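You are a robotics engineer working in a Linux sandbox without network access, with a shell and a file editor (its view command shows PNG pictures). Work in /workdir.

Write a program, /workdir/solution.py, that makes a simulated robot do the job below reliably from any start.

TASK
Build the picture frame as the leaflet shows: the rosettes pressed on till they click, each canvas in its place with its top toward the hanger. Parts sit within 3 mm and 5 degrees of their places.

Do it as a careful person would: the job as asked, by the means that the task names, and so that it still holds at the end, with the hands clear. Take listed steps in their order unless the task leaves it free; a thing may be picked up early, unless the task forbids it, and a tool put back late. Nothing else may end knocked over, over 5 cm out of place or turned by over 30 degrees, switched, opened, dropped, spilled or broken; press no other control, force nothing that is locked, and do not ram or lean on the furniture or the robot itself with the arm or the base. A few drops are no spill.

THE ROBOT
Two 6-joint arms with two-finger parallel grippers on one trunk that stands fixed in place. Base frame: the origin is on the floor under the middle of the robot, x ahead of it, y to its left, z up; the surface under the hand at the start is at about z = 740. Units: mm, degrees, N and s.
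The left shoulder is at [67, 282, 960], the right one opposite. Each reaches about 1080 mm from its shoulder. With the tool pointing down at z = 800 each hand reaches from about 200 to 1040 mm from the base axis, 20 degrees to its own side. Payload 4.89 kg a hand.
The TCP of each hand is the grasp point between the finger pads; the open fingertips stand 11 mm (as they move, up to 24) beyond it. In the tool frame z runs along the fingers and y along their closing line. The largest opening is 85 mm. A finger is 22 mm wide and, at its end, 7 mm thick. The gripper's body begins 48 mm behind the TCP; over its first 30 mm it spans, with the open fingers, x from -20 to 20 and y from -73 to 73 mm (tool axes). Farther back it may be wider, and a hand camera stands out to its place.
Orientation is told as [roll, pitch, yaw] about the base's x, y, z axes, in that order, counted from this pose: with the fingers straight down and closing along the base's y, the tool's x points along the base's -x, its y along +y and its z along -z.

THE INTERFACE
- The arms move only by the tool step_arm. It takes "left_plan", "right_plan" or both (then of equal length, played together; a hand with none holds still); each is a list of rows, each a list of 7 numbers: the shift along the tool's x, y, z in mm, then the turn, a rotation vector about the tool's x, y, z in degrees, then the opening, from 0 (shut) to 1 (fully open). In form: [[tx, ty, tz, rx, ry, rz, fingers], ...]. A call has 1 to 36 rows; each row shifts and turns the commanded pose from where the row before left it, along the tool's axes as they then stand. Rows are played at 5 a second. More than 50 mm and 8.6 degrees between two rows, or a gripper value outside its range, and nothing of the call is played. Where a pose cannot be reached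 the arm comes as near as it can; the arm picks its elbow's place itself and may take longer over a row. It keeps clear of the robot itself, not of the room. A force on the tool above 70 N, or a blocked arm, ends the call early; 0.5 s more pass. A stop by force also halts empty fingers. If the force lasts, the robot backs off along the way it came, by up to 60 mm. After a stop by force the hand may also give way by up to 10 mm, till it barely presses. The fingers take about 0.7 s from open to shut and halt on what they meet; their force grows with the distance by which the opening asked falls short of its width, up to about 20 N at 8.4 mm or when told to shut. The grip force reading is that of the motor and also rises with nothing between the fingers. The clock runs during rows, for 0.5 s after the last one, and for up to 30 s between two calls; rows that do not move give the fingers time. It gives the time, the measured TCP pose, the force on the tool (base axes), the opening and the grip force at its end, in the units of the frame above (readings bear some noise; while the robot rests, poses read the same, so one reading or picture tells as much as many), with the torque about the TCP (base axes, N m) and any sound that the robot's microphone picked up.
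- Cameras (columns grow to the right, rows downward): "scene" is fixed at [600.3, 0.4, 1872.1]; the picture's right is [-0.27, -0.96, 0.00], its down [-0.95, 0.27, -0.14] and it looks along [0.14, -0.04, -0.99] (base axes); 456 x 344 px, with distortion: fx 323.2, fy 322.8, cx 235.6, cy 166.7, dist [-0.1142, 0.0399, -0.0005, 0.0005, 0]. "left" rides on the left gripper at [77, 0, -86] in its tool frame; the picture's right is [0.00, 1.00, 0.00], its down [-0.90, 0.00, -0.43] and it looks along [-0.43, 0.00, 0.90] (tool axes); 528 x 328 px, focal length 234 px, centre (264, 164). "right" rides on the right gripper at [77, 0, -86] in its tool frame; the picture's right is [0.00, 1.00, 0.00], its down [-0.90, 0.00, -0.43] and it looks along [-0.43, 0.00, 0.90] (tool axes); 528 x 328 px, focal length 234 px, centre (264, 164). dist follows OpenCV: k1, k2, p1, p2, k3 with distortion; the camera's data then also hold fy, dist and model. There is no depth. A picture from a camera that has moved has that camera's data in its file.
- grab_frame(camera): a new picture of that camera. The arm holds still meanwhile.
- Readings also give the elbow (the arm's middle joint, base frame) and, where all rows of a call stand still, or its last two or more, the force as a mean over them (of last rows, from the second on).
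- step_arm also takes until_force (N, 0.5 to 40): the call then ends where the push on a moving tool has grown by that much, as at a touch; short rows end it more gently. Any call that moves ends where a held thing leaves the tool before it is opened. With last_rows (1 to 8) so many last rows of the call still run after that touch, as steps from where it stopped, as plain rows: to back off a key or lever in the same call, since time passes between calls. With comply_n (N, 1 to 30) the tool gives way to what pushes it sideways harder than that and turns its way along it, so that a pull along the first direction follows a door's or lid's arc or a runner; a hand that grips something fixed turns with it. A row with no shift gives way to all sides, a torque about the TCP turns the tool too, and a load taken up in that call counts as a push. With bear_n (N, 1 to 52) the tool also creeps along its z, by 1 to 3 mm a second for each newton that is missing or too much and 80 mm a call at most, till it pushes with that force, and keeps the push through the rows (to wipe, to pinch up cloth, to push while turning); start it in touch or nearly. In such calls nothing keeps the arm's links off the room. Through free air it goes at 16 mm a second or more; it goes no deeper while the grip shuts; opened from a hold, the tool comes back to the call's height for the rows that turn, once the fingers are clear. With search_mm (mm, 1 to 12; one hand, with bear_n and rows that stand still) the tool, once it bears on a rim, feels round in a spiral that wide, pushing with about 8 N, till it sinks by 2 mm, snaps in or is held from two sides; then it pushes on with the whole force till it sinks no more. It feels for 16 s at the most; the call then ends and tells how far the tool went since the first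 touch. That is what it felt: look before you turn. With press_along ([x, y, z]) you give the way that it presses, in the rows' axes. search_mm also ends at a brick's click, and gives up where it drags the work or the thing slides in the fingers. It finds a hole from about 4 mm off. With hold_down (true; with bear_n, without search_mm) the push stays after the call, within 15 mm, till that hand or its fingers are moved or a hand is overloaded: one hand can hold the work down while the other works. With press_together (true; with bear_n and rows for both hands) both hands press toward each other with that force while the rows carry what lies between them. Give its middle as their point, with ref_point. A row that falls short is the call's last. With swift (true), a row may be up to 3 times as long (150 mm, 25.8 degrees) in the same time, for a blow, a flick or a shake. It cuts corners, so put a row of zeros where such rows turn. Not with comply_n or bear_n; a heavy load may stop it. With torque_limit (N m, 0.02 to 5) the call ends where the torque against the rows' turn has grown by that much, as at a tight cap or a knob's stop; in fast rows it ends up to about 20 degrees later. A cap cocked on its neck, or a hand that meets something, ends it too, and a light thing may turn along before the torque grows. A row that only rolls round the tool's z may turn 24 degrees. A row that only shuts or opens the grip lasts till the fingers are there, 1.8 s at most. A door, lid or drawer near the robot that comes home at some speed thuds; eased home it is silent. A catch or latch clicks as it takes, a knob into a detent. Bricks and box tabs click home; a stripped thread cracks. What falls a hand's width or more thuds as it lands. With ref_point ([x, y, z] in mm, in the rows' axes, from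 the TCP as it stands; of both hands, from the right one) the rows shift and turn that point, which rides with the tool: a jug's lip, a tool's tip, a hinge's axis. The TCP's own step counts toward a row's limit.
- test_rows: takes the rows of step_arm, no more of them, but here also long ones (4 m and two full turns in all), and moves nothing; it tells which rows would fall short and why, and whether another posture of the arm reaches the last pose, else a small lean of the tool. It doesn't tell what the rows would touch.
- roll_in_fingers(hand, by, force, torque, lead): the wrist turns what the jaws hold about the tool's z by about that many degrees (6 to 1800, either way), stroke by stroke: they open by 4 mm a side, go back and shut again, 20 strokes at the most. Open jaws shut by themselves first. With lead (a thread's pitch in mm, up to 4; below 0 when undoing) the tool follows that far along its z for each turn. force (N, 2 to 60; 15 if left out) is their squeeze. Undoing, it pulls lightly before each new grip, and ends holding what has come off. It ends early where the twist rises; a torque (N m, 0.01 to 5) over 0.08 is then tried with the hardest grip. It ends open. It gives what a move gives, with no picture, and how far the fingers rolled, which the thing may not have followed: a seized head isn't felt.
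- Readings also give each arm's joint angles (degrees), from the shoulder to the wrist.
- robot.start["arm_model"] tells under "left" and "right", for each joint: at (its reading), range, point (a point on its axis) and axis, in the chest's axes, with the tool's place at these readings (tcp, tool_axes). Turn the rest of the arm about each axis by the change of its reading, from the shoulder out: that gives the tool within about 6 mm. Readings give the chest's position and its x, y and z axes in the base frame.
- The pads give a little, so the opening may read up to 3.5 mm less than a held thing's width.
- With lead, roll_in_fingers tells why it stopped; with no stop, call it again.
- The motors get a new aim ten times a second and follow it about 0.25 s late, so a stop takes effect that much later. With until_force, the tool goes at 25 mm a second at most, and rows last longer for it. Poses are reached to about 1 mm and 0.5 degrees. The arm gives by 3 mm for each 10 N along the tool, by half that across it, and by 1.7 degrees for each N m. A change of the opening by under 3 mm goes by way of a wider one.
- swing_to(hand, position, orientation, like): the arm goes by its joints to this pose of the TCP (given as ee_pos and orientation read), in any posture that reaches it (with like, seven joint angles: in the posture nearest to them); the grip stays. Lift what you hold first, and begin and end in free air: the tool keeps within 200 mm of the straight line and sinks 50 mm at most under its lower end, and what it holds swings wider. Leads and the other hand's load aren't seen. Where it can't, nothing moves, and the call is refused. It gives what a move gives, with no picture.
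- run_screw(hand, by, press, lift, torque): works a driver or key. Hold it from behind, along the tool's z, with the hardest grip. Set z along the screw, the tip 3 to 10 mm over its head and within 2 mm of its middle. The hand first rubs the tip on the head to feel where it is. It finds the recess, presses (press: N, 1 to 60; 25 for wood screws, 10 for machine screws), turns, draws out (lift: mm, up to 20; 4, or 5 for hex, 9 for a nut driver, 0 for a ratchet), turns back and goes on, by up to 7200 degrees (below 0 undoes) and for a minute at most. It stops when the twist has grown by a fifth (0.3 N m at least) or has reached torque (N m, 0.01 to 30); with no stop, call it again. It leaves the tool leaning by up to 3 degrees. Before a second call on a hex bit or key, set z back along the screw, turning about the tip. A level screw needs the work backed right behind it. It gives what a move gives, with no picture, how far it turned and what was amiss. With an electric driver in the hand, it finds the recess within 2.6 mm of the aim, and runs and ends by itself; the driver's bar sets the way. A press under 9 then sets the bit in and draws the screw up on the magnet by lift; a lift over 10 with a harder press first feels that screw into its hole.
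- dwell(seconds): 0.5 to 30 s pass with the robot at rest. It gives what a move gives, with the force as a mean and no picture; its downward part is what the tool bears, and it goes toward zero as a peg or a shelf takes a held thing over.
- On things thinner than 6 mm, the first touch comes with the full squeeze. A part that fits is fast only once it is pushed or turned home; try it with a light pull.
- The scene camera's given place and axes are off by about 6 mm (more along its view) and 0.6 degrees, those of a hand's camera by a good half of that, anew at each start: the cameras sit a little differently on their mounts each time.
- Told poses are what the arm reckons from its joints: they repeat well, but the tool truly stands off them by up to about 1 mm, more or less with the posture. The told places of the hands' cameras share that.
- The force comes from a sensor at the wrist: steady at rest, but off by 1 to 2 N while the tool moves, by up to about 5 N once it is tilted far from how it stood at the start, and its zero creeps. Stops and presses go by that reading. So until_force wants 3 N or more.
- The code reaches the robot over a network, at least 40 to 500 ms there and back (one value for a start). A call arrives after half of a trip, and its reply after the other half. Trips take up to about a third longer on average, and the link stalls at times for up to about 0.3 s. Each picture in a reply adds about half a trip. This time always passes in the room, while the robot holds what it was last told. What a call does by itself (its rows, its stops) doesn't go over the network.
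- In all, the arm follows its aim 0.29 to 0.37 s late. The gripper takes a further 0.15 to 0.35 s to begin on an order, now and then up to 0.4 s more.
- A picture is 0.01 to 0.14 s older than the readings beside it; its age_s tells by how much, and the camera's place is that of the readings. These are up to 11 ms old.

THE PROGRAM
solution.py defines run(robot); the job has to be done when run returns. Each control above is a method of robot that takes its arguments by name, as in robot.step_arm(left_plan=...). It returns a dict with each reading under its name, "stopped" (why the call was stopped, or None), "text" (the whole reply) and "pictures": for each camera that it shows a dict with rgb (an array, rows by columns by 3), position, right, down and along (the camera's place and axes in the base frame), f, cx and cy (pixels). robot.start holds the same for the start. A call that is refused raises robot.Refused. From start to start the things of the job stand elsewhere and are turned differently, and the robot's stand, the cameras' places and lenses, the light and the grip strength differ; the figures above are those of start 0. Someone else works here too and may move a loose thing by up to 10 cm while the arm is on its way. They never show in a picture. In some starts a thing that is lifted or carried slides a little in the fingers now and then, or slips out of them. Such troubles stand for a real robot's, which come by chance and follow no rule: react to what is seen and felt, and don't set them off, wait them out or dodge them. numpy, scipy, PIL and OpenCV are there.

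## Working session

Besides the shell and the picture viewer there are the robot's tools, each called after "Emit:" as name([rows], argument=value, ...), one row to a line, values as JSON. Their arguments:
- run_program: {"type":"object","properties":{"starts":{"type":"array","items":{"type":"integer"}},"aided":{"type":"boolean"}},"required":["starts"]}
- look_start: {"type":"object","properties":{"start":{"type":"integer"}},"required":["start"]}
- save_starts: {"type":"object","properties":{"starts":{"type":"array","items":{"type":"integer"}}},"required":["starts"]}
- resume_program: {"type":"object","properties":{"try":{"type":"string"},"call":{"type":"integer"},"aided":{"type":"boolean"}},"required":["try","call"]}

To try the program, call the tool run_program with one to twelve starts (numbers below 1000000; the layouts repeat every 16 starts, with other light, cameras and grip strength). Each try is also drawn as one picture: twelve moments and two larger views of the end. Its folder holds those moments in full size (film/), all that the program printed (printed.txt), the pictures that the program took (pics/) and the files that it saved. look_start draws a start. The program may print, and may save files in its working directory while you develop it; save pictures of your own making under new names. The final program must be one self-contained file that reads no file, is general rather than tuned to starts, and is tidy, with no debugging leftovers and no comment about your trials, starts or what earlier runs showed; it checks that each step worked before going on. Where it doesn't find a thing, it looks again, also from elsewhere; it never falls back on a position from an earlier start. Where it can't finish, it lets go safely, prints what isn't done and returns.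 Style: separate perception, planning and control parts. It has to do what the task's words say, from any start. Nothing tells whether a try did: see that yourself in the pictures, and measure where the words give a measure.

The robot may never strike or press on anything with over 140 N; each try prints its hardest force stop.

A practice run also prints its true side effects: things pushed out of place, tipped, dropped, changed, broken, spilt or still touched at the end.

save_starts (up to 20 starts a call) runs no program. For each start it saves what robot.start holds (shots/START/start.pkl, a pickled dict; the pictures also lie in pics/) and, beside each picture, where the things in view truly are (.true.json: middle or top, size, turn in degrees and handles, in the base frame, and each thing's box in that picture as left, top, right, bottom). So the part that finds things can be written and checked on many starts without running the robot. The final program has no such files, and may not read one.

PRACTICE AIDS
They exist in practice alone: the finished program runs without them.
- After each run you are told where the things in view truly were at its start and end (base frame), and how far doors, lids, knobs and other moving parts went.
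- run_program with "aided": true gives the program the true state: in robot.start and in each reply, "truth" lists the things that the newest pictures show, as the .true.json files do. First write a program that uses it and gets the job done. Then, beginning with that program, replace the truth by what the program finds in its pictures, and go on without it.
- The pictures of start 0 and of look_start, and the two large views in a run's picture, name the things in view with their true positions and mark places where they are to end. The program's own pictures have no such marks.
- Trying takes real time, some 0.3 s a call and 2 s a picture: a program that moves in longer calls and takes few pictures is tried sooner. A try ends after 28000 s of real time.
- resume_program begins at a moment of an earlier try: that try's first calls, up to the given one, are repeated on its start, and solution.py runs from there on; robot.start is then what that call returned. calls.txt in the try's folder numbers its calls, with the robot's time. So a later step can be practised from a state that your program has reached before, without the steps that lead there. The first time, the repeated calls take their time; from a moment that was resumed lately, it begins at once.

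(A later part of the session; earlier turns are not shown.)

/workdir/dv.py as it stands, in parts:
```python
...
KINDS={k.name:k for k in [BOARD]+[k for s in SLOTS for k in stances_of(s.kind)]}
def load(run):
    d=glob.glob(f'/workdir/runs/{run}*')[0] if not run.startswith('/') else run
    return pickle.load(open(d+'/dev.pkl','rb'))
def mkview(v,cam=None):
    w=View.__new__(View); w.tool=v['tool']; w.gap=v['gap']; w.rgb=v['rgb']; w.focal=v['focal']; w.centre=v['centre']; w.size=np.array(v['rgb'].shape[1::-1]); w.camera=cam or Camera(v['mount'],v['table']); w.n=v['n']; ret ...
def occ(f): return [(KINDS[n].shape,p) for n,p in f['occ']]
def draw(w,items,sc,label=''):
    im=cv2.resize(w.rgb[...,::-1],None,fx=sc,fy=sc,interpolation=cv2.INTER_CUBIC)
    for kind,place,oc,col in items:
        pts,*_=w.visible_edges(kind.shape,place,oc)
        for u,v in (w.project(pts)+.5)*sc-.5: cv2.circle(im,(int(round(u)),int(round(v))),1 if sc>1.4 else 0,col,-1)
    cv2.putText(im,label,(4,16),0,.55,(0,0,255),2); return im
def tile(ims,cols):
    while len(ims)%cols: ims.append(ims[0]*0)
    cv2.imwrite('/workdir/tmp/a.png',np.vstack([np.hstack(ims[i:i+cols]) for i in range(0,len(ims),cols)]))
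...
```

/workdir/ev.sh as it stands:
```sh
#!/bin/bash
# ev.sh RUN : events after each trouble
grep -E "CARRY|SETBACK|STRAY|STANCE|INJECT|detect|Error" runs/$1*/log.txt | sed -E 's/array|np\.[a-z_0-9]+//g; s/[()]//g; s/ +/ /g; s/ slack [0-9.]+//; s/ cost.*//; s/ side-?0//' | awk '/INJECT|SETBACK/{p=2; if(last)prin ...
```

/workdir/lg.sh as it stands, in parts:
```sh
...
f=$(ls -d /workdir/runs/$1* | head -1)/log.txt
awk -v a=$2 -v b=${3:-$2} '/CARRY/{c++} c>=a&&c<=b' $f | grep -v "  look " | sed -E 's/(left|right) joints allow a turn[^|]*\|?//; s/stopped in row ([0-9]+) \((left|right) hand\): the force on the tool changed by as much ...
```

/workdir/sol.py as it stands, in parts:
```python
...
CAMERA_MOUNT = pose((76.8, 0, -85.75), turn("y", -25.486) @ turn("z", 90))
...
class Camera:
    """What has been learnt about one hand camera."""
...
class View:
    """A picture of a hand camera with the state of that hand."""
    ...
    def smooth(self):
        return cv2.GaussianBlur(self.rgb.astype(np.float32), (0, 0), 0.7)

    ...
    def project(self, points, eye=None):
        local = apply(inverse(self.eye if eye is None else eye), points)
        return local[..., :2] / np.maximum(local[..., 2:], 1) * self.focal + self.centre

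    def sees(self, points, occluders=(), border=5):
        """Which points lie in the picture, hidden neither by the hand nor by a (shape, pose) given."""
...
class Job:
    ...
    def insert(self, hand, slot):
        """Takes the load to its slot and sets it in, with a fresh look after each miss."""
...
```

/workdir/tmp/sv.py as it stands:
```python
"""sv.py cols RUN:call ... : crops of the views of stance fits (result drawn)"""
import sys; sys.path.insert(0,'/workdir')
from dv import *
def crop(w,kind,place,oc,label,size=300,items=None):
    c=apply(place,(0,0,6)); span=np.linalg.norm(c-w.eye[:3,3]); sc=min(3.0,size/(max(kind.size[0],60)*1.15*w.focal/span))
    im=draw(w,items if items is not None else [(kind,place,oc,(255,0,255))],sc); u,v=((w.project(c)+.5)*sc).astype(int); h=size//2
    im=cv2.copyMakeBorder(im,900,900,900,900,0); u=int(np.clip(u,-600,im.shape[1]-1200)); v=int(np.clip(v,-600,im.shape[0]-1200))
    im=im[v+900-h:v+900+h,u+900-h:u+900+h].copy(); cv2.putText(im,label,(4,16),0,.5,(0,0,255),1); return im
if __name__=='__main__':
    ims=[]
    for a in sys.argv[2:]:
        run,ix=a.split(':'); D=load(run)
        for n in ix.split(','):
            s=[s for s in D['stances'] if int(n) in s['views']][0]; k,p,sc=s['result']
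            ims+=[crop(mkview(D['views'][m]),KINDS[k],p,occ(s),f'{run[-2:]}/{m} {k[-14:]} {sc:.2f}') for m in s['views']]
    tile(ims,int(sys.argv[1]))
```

View /workdir/tmp/a.png

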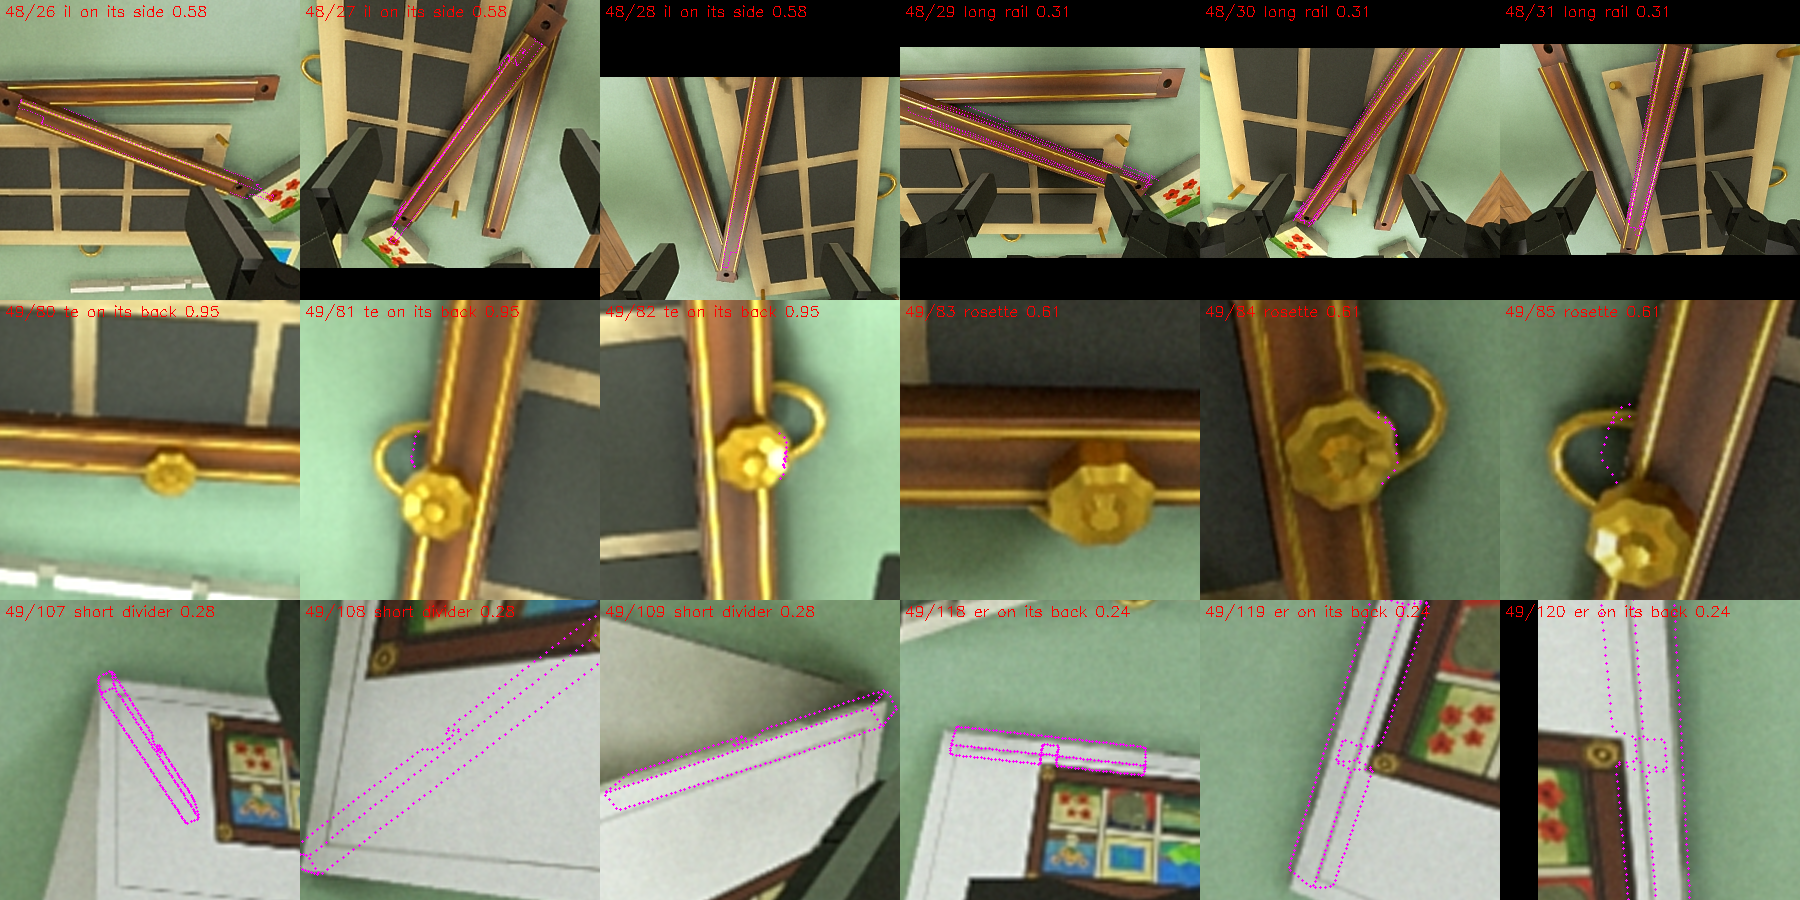

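```bash
cd /workdir && for s in 51 52; do grep -m2 "detect" runs/016_start$s/log.txt | tail -1 | grep -o "('rosette[^)]*)"; grep -E "presence|CARRY ros" runs/016_start$s/log.txt | cut -c1-100 | head -20; done; for r in runs/014_* runs/016_*; do echo $r $(grep -m2 "detect" $r/log.txt | tail -1 | grep -o "('[a-z ]*', [^)]*)" | awk '{print $1, $(NF-3), $(NF-2), $NF}' | tr -d "()'," | sort -k4 -n | head -2); done
```

```text
('rosette', [918.0, -428.0], 0, 0.76)
('rosette', [809.0, -229.0], -22, 0.71)
('rosette', [675.0, -459.0], 10, 0.69)
('rosette', [686.0, -214.0], -5, 0.68)
[55]    presence long divider 0.15
[55]    presence short divider 0.12
[80]    presence long rail 0.07
[108]    presence palm canvas -0.01
[108]    presence poppy canvas -0.05
[108]    presence long divider -0.48
[108]    presence rosette -0.02
[108]    presence rosette -0.26
[110]    presence palm canvas -0.03
[110]    presence poppy canvas -0.05
[110]    presence rosette -0.07
[110]    presence rosette -0.31
[112]    presence palm canvas -0.06
[112]    presence poppy canvas -0.06
[112]    presence rosette -0.07
[112]    presence rosette -0.30
[162]    presence short rail 0.10
[162] CARRY rosette [ 809.36 -229.27] right x0 yaw0 lean0 side0 w22 slack 14.0 -> bottom right roset
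[177] CARRY rosette [ 917.92 -427.53] right x0 yaw0 lean0 side0 w22 slack 14.0 -> top right rosette 
[188]    presence palm canvas -0.07
('rosette', [974.0, -513.0], -2, 0.9)
('rosette', [700.0, -372.0], 10, 0.9)
('rosette', [863.0, -529.0], 20, 0.8)
('rosette', [643.0, -326.0], -20, 0.77)
[130]    presence rosette 0.08
[153] CARRY rosette [ 700.36 -372.48] right x0 yaw0 lean0 side0 w22 slack 14.0 -> bottom right roset
[167] CARRY rosette [ 863.15 -528.89] right x0 yaw0 lean0 side0 w22 slack 14.0 -> top right rosette 
[181] CARRY rosette [ 643.18 -325.81] right x0 yaw0 lean0 side0 w22 slack 14.0 -> bottom left rosett
[228] CARRY rosette on its back [ 862.98 -412.41] right x-4 yaw180 lean-22 side0 w22 slack 14.0 -> t
[246] CARRY rosette on its back [ 811.06 -454.25] right x-4 yaw180 lean-22 side0 w22 slack 14.0 -> t
[265] CARRY rosette [ 818.01 -427.97] right x0 yaw0 lean0 side0 w22 slack 14.0 -> bottom left rosett
[305] CARRY rosette [ 817.38 -428.35] right x0 yaw0 lean0 side0 w22 slack 14.0 -> bottom left rosett
[345] CARRY rosette on its side [ 819.05 -429.38] right x-4 yaw180 lean-22 side0 w22 slack 14.0 -> t
[385] CARRY rosette [ 817.65 -428.23] right x0 yaw0 lean0 side0 w22 slack 14.0 -> bottom left rosett
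[387]    presence rosette 0.13
[393]    presence rosette -0.11
runs/014_start27 long [1019.0 332.0] 0.69 short [888.0 -380.0] 0.78
runs/014_start28 hill [846.0 441.0] 0.65 long [1005.0 120.0] 0.7
runs/014_start29 long [1007.0 -3.0] 0.7 short [961.0 -408.0] 0.77
runs/014_start30 short [1023.0 27.0] 0.67 short [698.0 -155.0] 0.76
runs/014_start32 long [1041.0 38.0] 0.72 long [781.0 -15.0] 0.76
runs/014_start33 long [994.0 -16.0] 0.69 short [839.0 -318.0] 0.74
runs/014_start34 long [989.0 73.0] 0.71 short [892.0 -336.0] 0.78
runs/014_start37 long [988.0 -103.0] 0.73 short [1017.0 -302.0] 0.77
runs/014_start40 long [1031.0 -68.0] 0.69 rosette [838.0 -565.0] 0.8
runs/014_start41 short [837.0 -317.0] 0.73 short [681.0 -297.0] 0.75
runs/014_start42 long [1031.0 74.0] 0.67 short [933.0 -305.0] 0.74
runs/014_start47 long [1009.0 -28.0] 0.66 rosette [802.0 -419.0] 0.7
runs/016_start48 long [1042.0 38.0] 0.67 short [751.0 -368.0] 0.74
runs/016_start49 long [996.0 -17.0] 0.74 long [732.0 2.0] 0.79
runs/016_start50 long [987.0 72.0] 0.71 short [891.0 -335.0] 0.77
runs/016_start51 short [702.0 -369.0] 0.56 short [1028.0 -372.0] 0.61
runs/016_start52 long [998.0 -66.0] 0.7 short [1033.0 -357.0] 0.76
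runs/016_start54 short [1000.0 -357.0] 0.7 long [979.0 -5.0] 0.72
runs/016_start55 long [1012.0 -16.0] 0.68 short [1045.0 -230.0] 0.76
runs/016_start56 long [1030.0 -67.0] 0.68 poppy [658.0 266.0] 0.79
runs/016_start58 long [1030.0 74.0] 0.68 short [933.0 -305.0] 0.73
runs/016_start59 long [1019.0 333.0] 0.74 short [738.0 -440.0] 0.79
```

```bash
cd /workdir && python3 tmp/sv.py 6 016_start52:86,91 016_start54:26,29 016_start58:55,86
```

```text
(no output)
```

View /workdir/tmp/a.png

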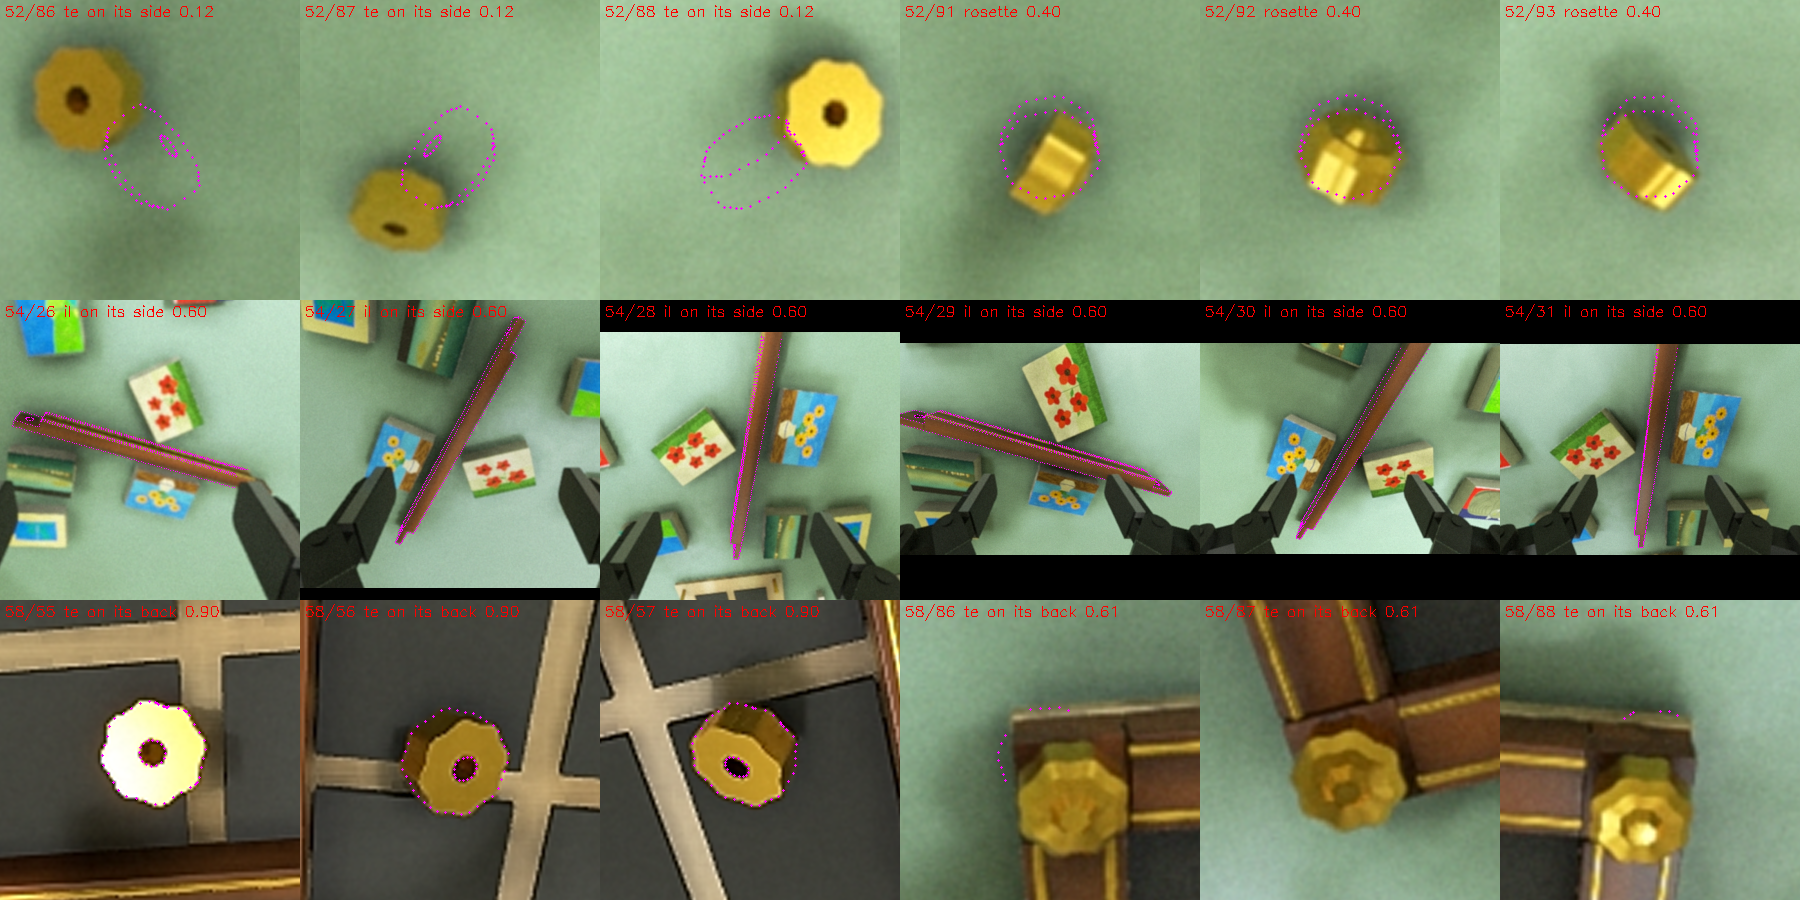

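```bash
cd /workdir && grep -A28 "CARRY rosette \[ 786" runs/016_start48/log.txt | sed -E 's/(left|right) joints allow a turn[^|]*\|?//' | cut -c1-200; grep -E "lying long rail on|presence long rail" runs/016_start54/log.txt | grep -E "\[[0-9]+\] sup" | cut -c1-150 | head -12; python3 - <<'EOF'
from dv import *
for s in (48,49,50,51,52,54,55,56,58,59):
    D=load(f'016_start{s}'); print(s,{v['hand']:v['table'] for v in D['views'] if v['table'] is not None})
D=load('016_start51')
ims=[cv2.cvtColor(D['views'][n]['rgb'],cv2.COLOR_RGB2BGR) for n in (0,1,5,6,41,43)]
D=load('016_start48'); v=[v for v in D['views'] if v['call']>276]
ims+=[draw(mkview(x),[(KINDS[f['kind']],f['after'],occ(f),(255,0,255)) for f in x['fits']],1,str(x['n'])) for x in v[:3]]
tile(ims,3)
EOF
```

```text
[276] CARRY rosette [ 786.21 -267.29] left x4 yaw45 lean-22 side-0 w22 slack 14.0 -> top left rosette cost 0.84 real 983s
[277]    step right 32  t 724.6 [561.9, -561.3, 1002.5] [-0.1, 0.0, 0.2] F [0.0, 0.2, 0.1] M [-0.02, 0.02, 0.0] gap 85.1 
[278]    step left 25  t 731.3 [784.6, -264.5, 815.5] [0.0, -22.5, -48.4] F [-0.6, -0.4, -0.6] M [0.01, -0.05, 0.04] gap 35.9 
[279]    look 87
[279]    lying rosette [87] sup 0.88 moved [-0.14  0.57  0.    0.    0.   -3.14] at [ 786.1  -266.71  740.  ] -6.5
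[280]    step left 2  t 733.9 [783.8, -264.2, 797.4] [-0.3, -22.8, -51.2] F [-0.7, -0.5, 0.0] M [0.05, -0.03, 0.05] gap 35.9 
[281]    step left 6 {'until_force': 8} t 736.0 [783.9, -264.2, 768.4] [0.1, -22.4, -51.4] F [-0.9, -0.5, 0.1] M [0.06, -0.04, 0.05] gap 35.9 
[282]    look 88
[282]    lying rosette [88] sup 0.96 moved [-0.12  0.07  0.    0.    0.   -1.11] at [ 785.99 -266.63  740.  ] -7.6
[283]    step left 1  t 738.0 [783.9, -264.2, 768.5] [0.1, -22.4, -51.4] F [-0.7, -0.7, -0.1] M [0.08, -0.04, 0.06] gap 22.6 
[284]    step left 4  t 739.6 [783.8, -263.9, 810.5] [0.1, -22.4, -51.4] F [-0.4, -0.6, -1.1] M [0.02, -0.02, 0.02] gap 22.6 
[285]    step left 12  t 743.7 [984.1, 74.2, 811.1] [0.2, -22.2, -48.7] F [-0.6, -0.4, -0.7] M [0.02, -0.04, 0.03] gap 22.6 
[286]    look 89
[286]       try 0 0.32 [-0.84 -0.6  -0.03 -0.04 -0.03 -4.43]
[286]       try 1 0.52 [ 1.17  0.44  2.07 -0.01 -0.01 -0.73]
[286]       try 2 0.47 [ 5.22  3.66 -4.04  0.01  0.04  3.37]
[286]       try 4 0.67 [-4.13 -5.88  6.29  0.02  0.05  4.87]
[286]    held rosette [89] sup 0.58 moved [-4.13 -5.88  6.29  0.02  0.05  4.87] at [982.75  78.37 788.94] -88.8
[286]    board board [89] sup 0.84 moved [-0.54 -0.29 -0.01  0.03 -0.04  0.05] at [912.69 -47.42 740.27] -93.2
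[286] SETBACK the rosette sits badly in the fingers
[286] SETBACK there is no room for the rosette
[286] SETBACK there is no room for the rosette
[286] SETBACK there is no room for the rosette
[286] SETBACK there is no room for the rosette
[286] SETBACK there is no room for the rosette
[286] SETBACK there is no room for the rosette
[286] SETBACK there is no room for the rosette
[286] SETBACK there is no room for the rosette
[286] SETBACK there is no room for the rosette
[74]    lying long rail on its side [32] sup 0.77 moved [-0.72 -0.68  0.    0.    0.    0.21] at [894.25 356.1  740.  ] -107.1
[77]    lying long rail on its side [33] sup 0.00 moved [-0.    0.63  0.    0.    0.   -0.65] at [894.86 355.92 740.  ] -107.7
[92]    lying long rail on its side [40] sup 0.97 moved [0.28 0.19 0.   0.   0.   0.03] at [894.94 354.86 740.  ] -107.3
[95]    lying long rail on its side [41] sup 0.00 moved [ 0.    0.32  0.    0.    0.   -0.19] at [895.25 354.76 740.  ] -107.5
[110]    lying long rail on its side [48] sup 0.74 moved [-0.77 -0.64  0.    0.    0.    0.13] at [894.49 356.2  740.  ] -107.2
[113]    lying long rail on its side [49] sup 0.00 moved [-0.   -0.14  0.    0.    0.   -0.08] at [894.35 356.24 740.  ] -107.2
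[134]    lying long rail on its side [59] sup 0.77 moved [-0.09  0.36  0.    0.    0.    0.  ] at [895.23 355.26 740.  ] -107.3
[137]    lying long rail on its side [60] sup 0.95 moved [ 0.46  0.43  0.    0.    0.   -0.2 ] at [895.5 354.7 740. ] -107.5
[172]    lying long rail on its side [75] sup 0.81 moved [ 0.27 -0.18  0.    0.    0.   -0.2 ] at [899.84 350.59 740.  ] -106.0
[175]    lying long rail on its side [76] sup 0.00 moved [ 0.    0.27  0.    0.    0.   -0.18] at [900.09 350.51 740.  ] -106.2
[190]    lying long rail on its side [83] sup 0.79 moved [-0.3  -0.12  0.    0.    0.   -0.18] at [899.88 350.9  740.  ] -106.0
[193]    lying long rail on its side [84] sup 0.00 moved [ 0.    0.19  0.    0.    0.   -0.27] at [900.06 350.85 740.  ] -106.3
48 {'right': array([167.31485, 189.65144, 146.71703], dtype=float32), 'left': array([158.11217, 183.86197, 145.84338], dtype=float32)}
49 {'right': array([140.77414, 172.6018 , 140.44843], dtype=float32), 'left': array([180.32124, 227.86324, 186.71667], dtype=float32)}
50 {'right': array([162.584 , 193.781 , 156.7409], dtype=float32), 'left': array([169.15538, 198.71797, 155.02228], dtype=float32)}
51 {'right': array([253.10419, 254.22897, 214.88916], dtype=float32), 'left': array([161.81824, 183.1109 , 136.5902 ], dtype=float32)}
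52 {'right': array([150.38327, 181.79494, 141.07484], dtype=float32), 'left': array([151.06601, 184.07877, 149.90588], dtype=float32)}
54 {'right': array([166.32843, 199.30128, 161.62126], dtype=float32), 'left': array([152.78568, 188.18909, 153.61252], dtype=float32)}
55 {'right': array([146.28017, 173.07285, 140.73207], dtype=float32), 'left': array([157.91139, 201.20761, 164.91602], dtype=float32)}
56 {'right': array([140.50189, 174.59476, 145.36568], dtype=float32), 'left': array([218.95207, 254.26776, 213.14581], dtype=float32)}
58 {'right': array([148.57425, 180.34576, 153.16489], dtype=float32), 'left': array([168.63322, 203.81564, 174.9186 ], dtype=float32)}
59 {'right': array([146.30461, 183.62102, 167.50159], dtype=float32), 'left': array([133.27081, 170.14574, 151.8933 ], dtype=float32)}
```

View /workdir/tmp/a.png

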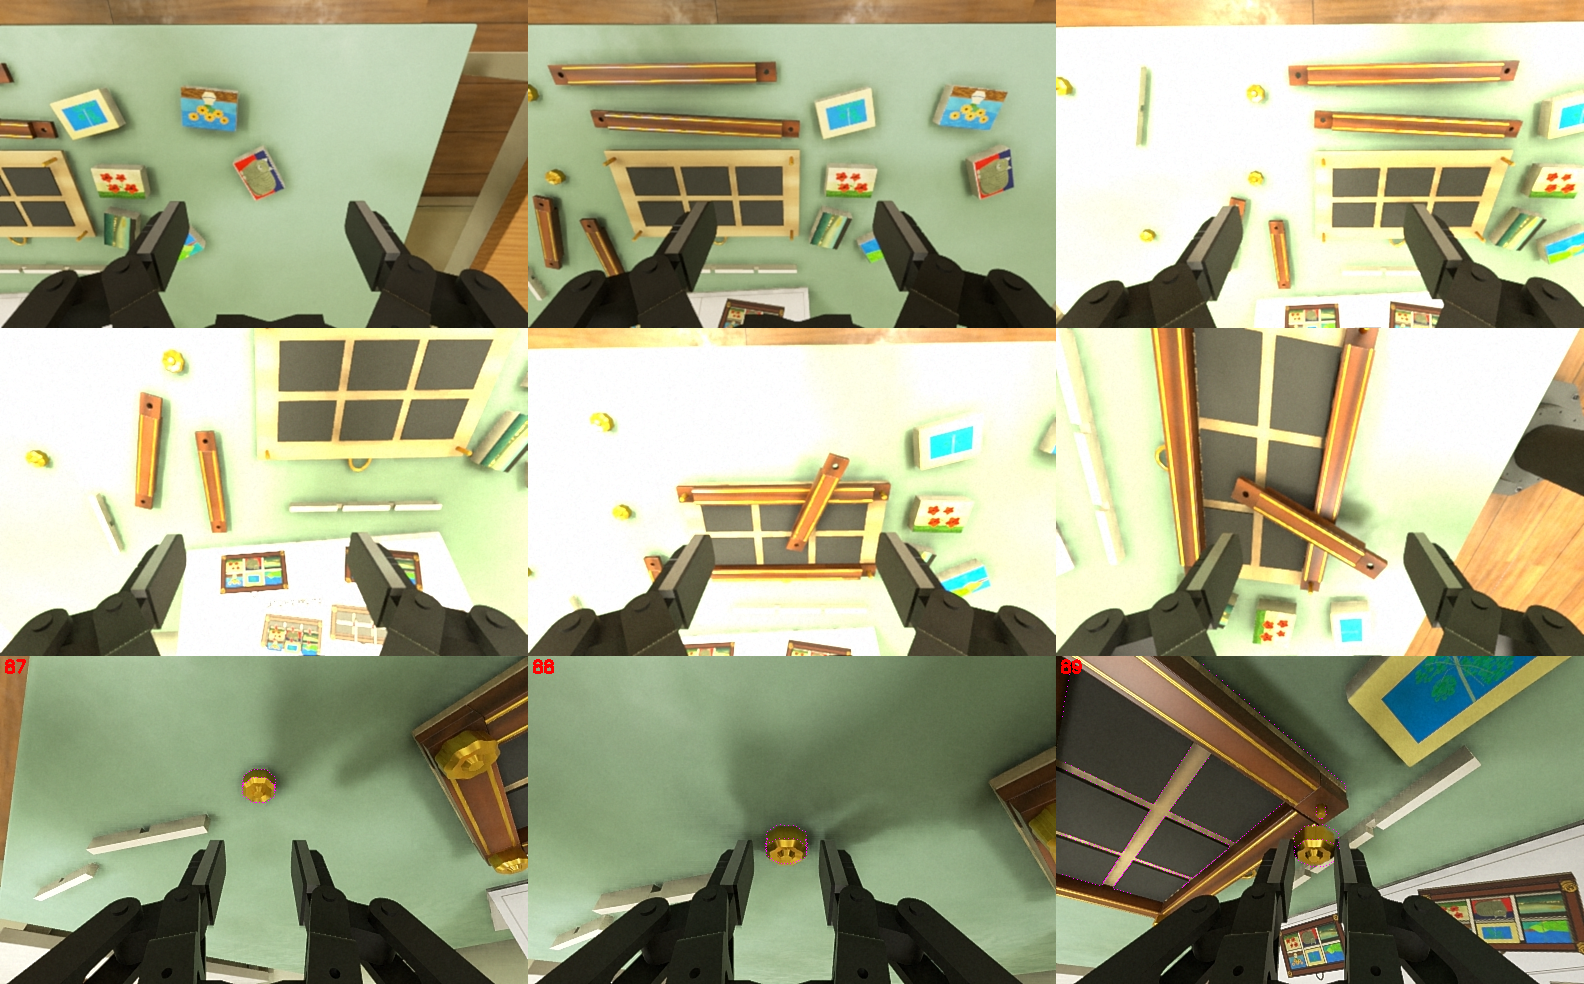

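Emit:
save_starts(starts=[100,101,102,103,104,105,106,107,108,109,110,111,112,113,114,115,116,117,118,119])

```text
shots/100: start.pkl, pics/000_scene.true.json, pics/000_right.true.json, pics/000_left.true.json
shots/101: start.pkl, pics/000_scene.true.json, pics/000_right.true.json, pics/000_left.true.json
shots/102: start.pkl, pics/000_scene.true.json, pics/000_right.true.json, pics/000_left.true.json
shots/103: start.pkl, pics/000_scene.true.json, pics/000_right.true.json, pics/000_left.true.json
shots/104: start.pkl, pics/000_scene.true.json, pics/000_right.true.json, pics/000_left.true.json
shots/105: start.pkl, pics/000_scene.true.json, pics/000_right.true.json, pics/000_left.true.json
shots/106: start.pkl, pics/000_scene.true.json, pics/000_right.true.json, pics/000_left.true.json
shots/107: start.pkl, pics/000_scene.true.json, pics/000_right.true.json, pics/000_left.true.json
shots/108: start.pkl, pics/000_scene.true.json, pics/000_right.true.json, pics/000_left.true.json
shots/109: start.pkl, pics/000_scene.true.json, pics/000_right.true.json, pics/000_left.true.json
shots/110: start.pkl, pics/000_scene.true.json, pics/000_right.true.json, pics/000_left.true.json
shots/111: start.pkl, pics/000_scene.true.json, pics/000_right.true.json, pics/000_left.true.json
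shots/112: start.pkl, pics/000_scene.true.json, pics/000_right.true.json, pics/000_left.true.json
shots/113: start.pkl, pics/000_scene.true.json, pics/000_right.true.json, pics/000_left.true.json
shots/114: start.pkl, pics/000_scene.true.json, pics/000_right.true.json, pics/000_left.true.json
shots/115: start.pkl, pics/000_scene.true.json, pics/000_right.true.json, pics/000_left.true.json
shots/116: start.pkl, pics/000_scene.true.json, pics/000_right.true.json, pics/000_left.true.json
shots/117: start.pkl, pics/000_scene.true.json, pics/000_right.true.json, pics/000_left.true.json
shots/118: start.pkl, pics/000_scene.true.json, pics/000_right.true.json, pics/000_left.true.json
shots/119: start.pkl, pics/000_scene.true.json, pics/000_right.true.json, pics/000_left.true.json
```

Emit:
save_starts(starts=[120,121,122,123,124,125,126,127,128,129,130,131,132,133,134,135,136,137,138,139])

```text
shots/120: start.pkl, pics/000_scene.true.json, pics/000_right.true.json, pics/000_left.true.json
shots/121: start.pkl, pics/000_scene.true.json, pics/000_right.true.json, pics/000_left.true.json
shots/122: start.pkl, pics/000_scene.true.json, pics/000_right.true.json, pics/000_left.true.json
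shots/123: start.pkl, pics/000_scene.true.json, pics/000_right.true.json, pics/000_left.true.json
shots/124: start.pkl, pics/000_scene.true.json, pics/000_right.true.json, pics/000_left.true.json
shots/125: start.pkl, pics/000_scene.true.json, pics/000_right.true.json, pics/000_left.true.json
shots/126: start.pkl, pics/000_scene.true.json, pics/000_right.true.json, pics/000_left.true.json
shots/127: start.pkl, pics/000_scene.true.json, pics/000_right.true.json, pics/000_left.true.json
shots/128: start.pkl, pics/000_scene.true.json, pics/000_right.true.json, pics/000_left.true.json
shots/129: start.pkl, pics/000_scene.true.json, pics/000_right.true.json, pics/000_left.true.json
shots/130: start.pkl, pics/000_scene.true.json, pics/000_right.true.json, pics/000_left.true.json
shots/131: start.pkl, pics/000_scene.true.json, pics/000_right.true.json, pics/000_left.true.json
shots/132: start.pkl, pics/000_scene.true.json, pics/000_right.true.json, pics/000_left.true.json
shots/133: start.pkl, pics/000_scene.true.json, pics/000_right.true.json, pics/000_left.true.json
shots/134: start.pkl, pics/000_scene.true.json, pics/000_right.true.json, pics/000_left.true.json
shots/135: start.pkl, pics/000_scene.true.json, pics/000_right.true.json, pics/000_left.true.json
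shots/136: start.pkl, pics/000_scene.true.json, pics/000_right.true.json, pics/000_left.true.json
shots/137: start.pkl, pics/000_scene.true.json, pics/000_right.true.json, pics/000_left.true.json
shots/138: start.pkl, pics/000_scene.true.json, pics/000_right.true.json, pics/000_left.true.json
shots/139: start.pkl, pics/000_scene.true.json, pics/000_right.true.json, pics/000_left.true.json
```

Emit:
save_starts(starts=[140,141,142,143,144,145,146,147,148,149,150,151,152,153,154,155,156,157,158,159])

```text
shots/140: start.pkl, pics/000_scene.true.json, pics/000_right.true.json, pics/000_left.true.json
shots/141: start.pkl, pics/000_scene.true.json, pics/000_right.true.json, pics/000_left.true.json
shots/142: start.pkl, pics/000_scene.true.json, pics/000_right.true.json, pics/000_left.true.json
shots/143: start.pkl, pics/000_scene.true.json, pics/000_right.true.json, pics/000_left.true.json
shots/144: start.pkl, pics/000_scene.true.json, pics/000_right.true.json, pics/000_left.true.json
shots/145: start.pkl, pics/000_scene.true.json, pics/000_right.true.json, pics/000_left.true.json
shots/146: start.pkl, pics/000_scene.true.json, pics/000_right.true.json, pics/000_left.true.json
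shots/147: start.pkl, pics/000_scene.true.json, pics/000_right.true.json, pics/000_left.true.json
shots/148: start.pkl, pics/000_scene.true.json, pics/000_right.true.json, pics/000_left.true.json
shots/149: start.pkl, pics/000_scene.true.json, pics/000_right.true.json, pics/000_left.true.json
shots/150: start.pkl, pics/000_scene.true.json, pics/000_right.true.json, pics/000_left.true.json
shots/151: start.pkl, pics/000_scene.true.json, pics/000_right.true.json, pics/000_left.true.json
shots/152: start.pkl, pics/000_scene.true.json, pics/000_right.true.json, pics/000_left.true.json
shots/153: start.pkl, pics/000_scene.true.json, pics/000_right.true.json, pics/000_left.true.json
shots/154: start.pkl, pics/000_scene.true.json, pics/000_right.true.json, pics/000_left.true.json
shots/155: start.pkl, pics/000_scene.true.json, pics/000_right.true.json, pics/000_left.true.json
shots/156: start.pkl, pics/000_scene.true.json, pics/000_right.true.json, pics/000_left.true.json
shots/157: start.pkl, pics/000_scene.true.json, pics/000_right.true.json, pics/000_left.true.json
shots/158: start.pkl, pics/000_scene.true.json, pics/000_right.true.json, pics/000_left.true.json
shots/159: start.pkl, pics/000_scene.true.json, pics/000_right.true.json, pics/000_left.true.json
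```

Emit:
save_starts(starts=[160,161,162,163,164,165,166,167,168,169,170,171,172,173,174,175,176,177,51,56])

```text
shots/160: start.pkl, pics/000_scene.true.json, pics/000_right.true.json, pics/000_left.true.json
shots/161: start.pkl, pics/000_scene.true.json, pics/000_right.true.json, pics/000_left.true.json
shots/162: start.pkl, pics/000_scene.true.json, pics/000_right.true.json, pics/000_left.true.json
shots/163: start.pkl, pics/000_scene.true.json, pics/000_right.true.json, pics/000_left.true.json
shots/164: start.pkl, pics/000_scene.true.json, pics/000_right.true.json, pics/000_left.true.json
shots/165: start.pkl, pics/000_scene.true.json, pics/000_right.true.json, pics/000_left.true.json
shots/166: start.pkl, pics/000_scene.true.json, pics/000_right.true.json, pics/000_left.true.json
shots/167: start.pkl, pics/000_scene.true.json, pics/000_right.true.json, pics/000_left.true.json
shots/168: start.pkl, pics/000_scene.true.json, pics/000_right.true.json, pics/000_left.true.json
shots/169: start.pkl, pics/000_scene.true.json, pics/000_right.true.json, pics/000_left.true.json
shots/170: start.pkl, pics/000_scene.true.json, pics/000_right.true.json, pics/000_left.true.json
shots/171: start.pkl, pics/000_scene.true.json, pics/000_right.true.json, pics/000_left.true.json
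shots/172: start.pkl, pics/000_scene.true.json, pics/000_right.true.json, pics/000_left.true.json
shots/173: start.pkl, pics/000_scene.true.json, pics/000_right.true.json, pics/000_left.true.json
shots/174: start.pkl, pics/000_scene.true.json, pics/000_right.true.json, pics/000_left.true.json
shots/175: start.pkl, pics/000_scene.true.json, pics/000_right.true.json, pics/000_left.true.json
shots/176: start.pkl, pics/000_scene.true.json, pics/000_right.true.json, pics/000_left.true.json
shots/177: start.pkl, pics/000_scene.true.json, pics/000_right.true.json, pics/000_left.true.json
shots/51: start.pkl, pics/000_scene.true.json, pics/000_right.true.json, pics/000_left.true.json
shots/56: start.pkl, pics/000_scene.true.json, pics/000_right.true.json, pics/000_left.true.json
```

```bash
cd /workdir
cat > tmp/cs.py <<'EOF'
import sys,glob,pickle,os; sys.path.insert(0,'.')
from sol import *
rows=[]
for d in sorted(glob.glob('shots/*'),key=lambda d:int(d.split('/')[1])):
    s=int(d.split('/')[1]); st=pickle.load(open(d+'/start.pkl','rb'))
    for c in ('left','right'):
        p=st['pictures'][c]; v=View(p,Camera(CAMERA_MOUNT),np.array(st[c+'_ee_pos']),85)
        x,y=np.meshgrid(np.arange(660,860,4),np.arange(-560,560,4)); pts=np.c_[x.ravel(),y.ravel(),np.full(x.size,740)]
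        pts=pts[v.sees(pts)]
        if len(pts)<50: continue
        px=v.project(pts).round().astype(int); col=v.rgb[px[:,1],px[:,0]].astype(float); sm=v.smooth[px[:,1],px[:,0]]
        g=(col[:,1]+1)/(col[:,0]+1); k=g>=np.percentile(g,35)
        rows.append((s,c,np.median(col[k],0),(col[:,1]>250).mean(),(col.min(1)>248).mean(),np.median(abs(col-sm)[k])))
rows.sort(key=lambda r:r[2].sum())
print(len(rows))
for r in rows[:8]+rows[-22:]: print(r[0],r[1],r[2],f'sat {r[3]:.2f} white {r[4]:.2f} grain {r[5]:.1f}')
print('grain',[(r[0],r[1][0],round(r[5],1)) for r in sorted(rows,key=lambda r:-r[5])[:6]])
rg=sorted(rows,key=lambda r:r[2][2]/r[2][0]); print('cast',[(r[0],r[1][0],r[2].tolist()) for r in rg[:3]+rg[-3:]])
EOF
python3 tmp/cs.py
```

```text
192
152 right [108. 135. 107.] sat 0.00 white 0.00 grain 0.4
10 left [125. 156. 125.] sat 0.00 white 0.00 grain 0.6
149 left [129. 157. 122.] sat 0.00 white 0.00 grain 0.3
141 right [118. 162. 129.] sat 0.00 white 0.00 grain 0.5
123 left [131. 159. 126.] sat 0.00 white 0.00 grain 0.7
169 left [134. 162. 124.] sat 0.00 white 0.00 grain 0.5
158 left [131. 161. 129.] sat 0.00 white 0.00 grain 1.0
10 right [137. 160. 128.] sat 0.00 white 0.00 grain 0.4
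163 right [193. 219. 186.] sat 0.03 white 0.00 grain 0.4
173 left [202. 215. 183.] sat 0.00 white 0.00 grain 0.6
154 left [184. 218. 200.] sat 0.02 white 0.00 grain 0.5
176 left [198. 221. 184.] sat 0.21 white 0.00 grain 0.6
13 right [190. 220. 195.] sat 0.02 white 0.00 grain 0.4
163 left [188. 222. 196.] sat 0.04 white 0.00 grain 0.5
170 right [182. 226. 198.] sat 0.01 white 0.01 grain 0.7
122 right [196. 224. 187.] sat 0.01 white 0.00 grain 0.9
173 right [197. 219. 191.] sat 0.01 white 0.00 grain 0.4
0 left [196.  229.  185.5] sat 0.35 white 0.00 grain 0.9
112 right [191. 223. 198.] sat 0.02 white 0.01 grain 0.6
143 left [188. 223. 204.] sat 0.01 white 0.00 grain 0.7
12 left [175. 228. 217.] sat 0.24 white 0.00 grain 0.4
6 left [214. 232. 185.] sat 0.03 white 0.00 grain 1.0
154 right [194. 227. 210.] sat 0.02 white 0.01 grain 0.5
133 right [200. 234. 205.] sat 0.01 white 0.00 grain 1.0
13 left [192. 236. 218.] sat 0.14 white 0.00 grain 0.5
149 right [209. 243. 200.] sat 0.38 white 0.00 grain 0.6
133 left [206. 237. 210.] sat 0.25 white 0.00 grain 0.5
107 right [208. 244. 203.] sat 0.24 white 0.00 grain 0.4
51 right [254. 255. 249.] sat 0.66 white 0.43 grain 0.5
56 left [255. 255. 254.] sat 0.80 white 0.59 grain 0.2
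grain [(131, 'l', np.float64(1.1)), (160, 'l', np.float64(1.1)), (124, 'l', np.float64(1.1)), (158, 'l', np.float64(1.0)), (171, 'l', np.float64(1.0)), (12, 'r', np.float64(1.0))]
cast [(125, 'r', [182.0, 190.0, 141.0]), (129, 'r', [168.0, 180.0, 142.0]), (103, 'l', [175.0, 185.0, 149.0]), (145, 'r', [136.0, 174.0, 158.0]), (138, 'r', [152.0, 203.0, 181.0]), (12, 'l', [175.0, 228.0, 217.0])]
```

```bash
cd /workdir && ls && wc -l src/*.py
```

```text
bak
build.sh
dv.py
ev.sh
ex1.py
lg.sh
pics
runs
shots
show.py
sm.py
sol.py
solution.py
src
start0
tmp
xlib.py
   207 src/a_geometry.py
   229 src/b_kit.py
   761 src/c_perception.py
   484 src/d_planning.py
    90 src/dev.py
   210 src/e_control.py
    42 src/exp.py
   455 src/f_job.py
    36 src/inject.py
  2514 total
```

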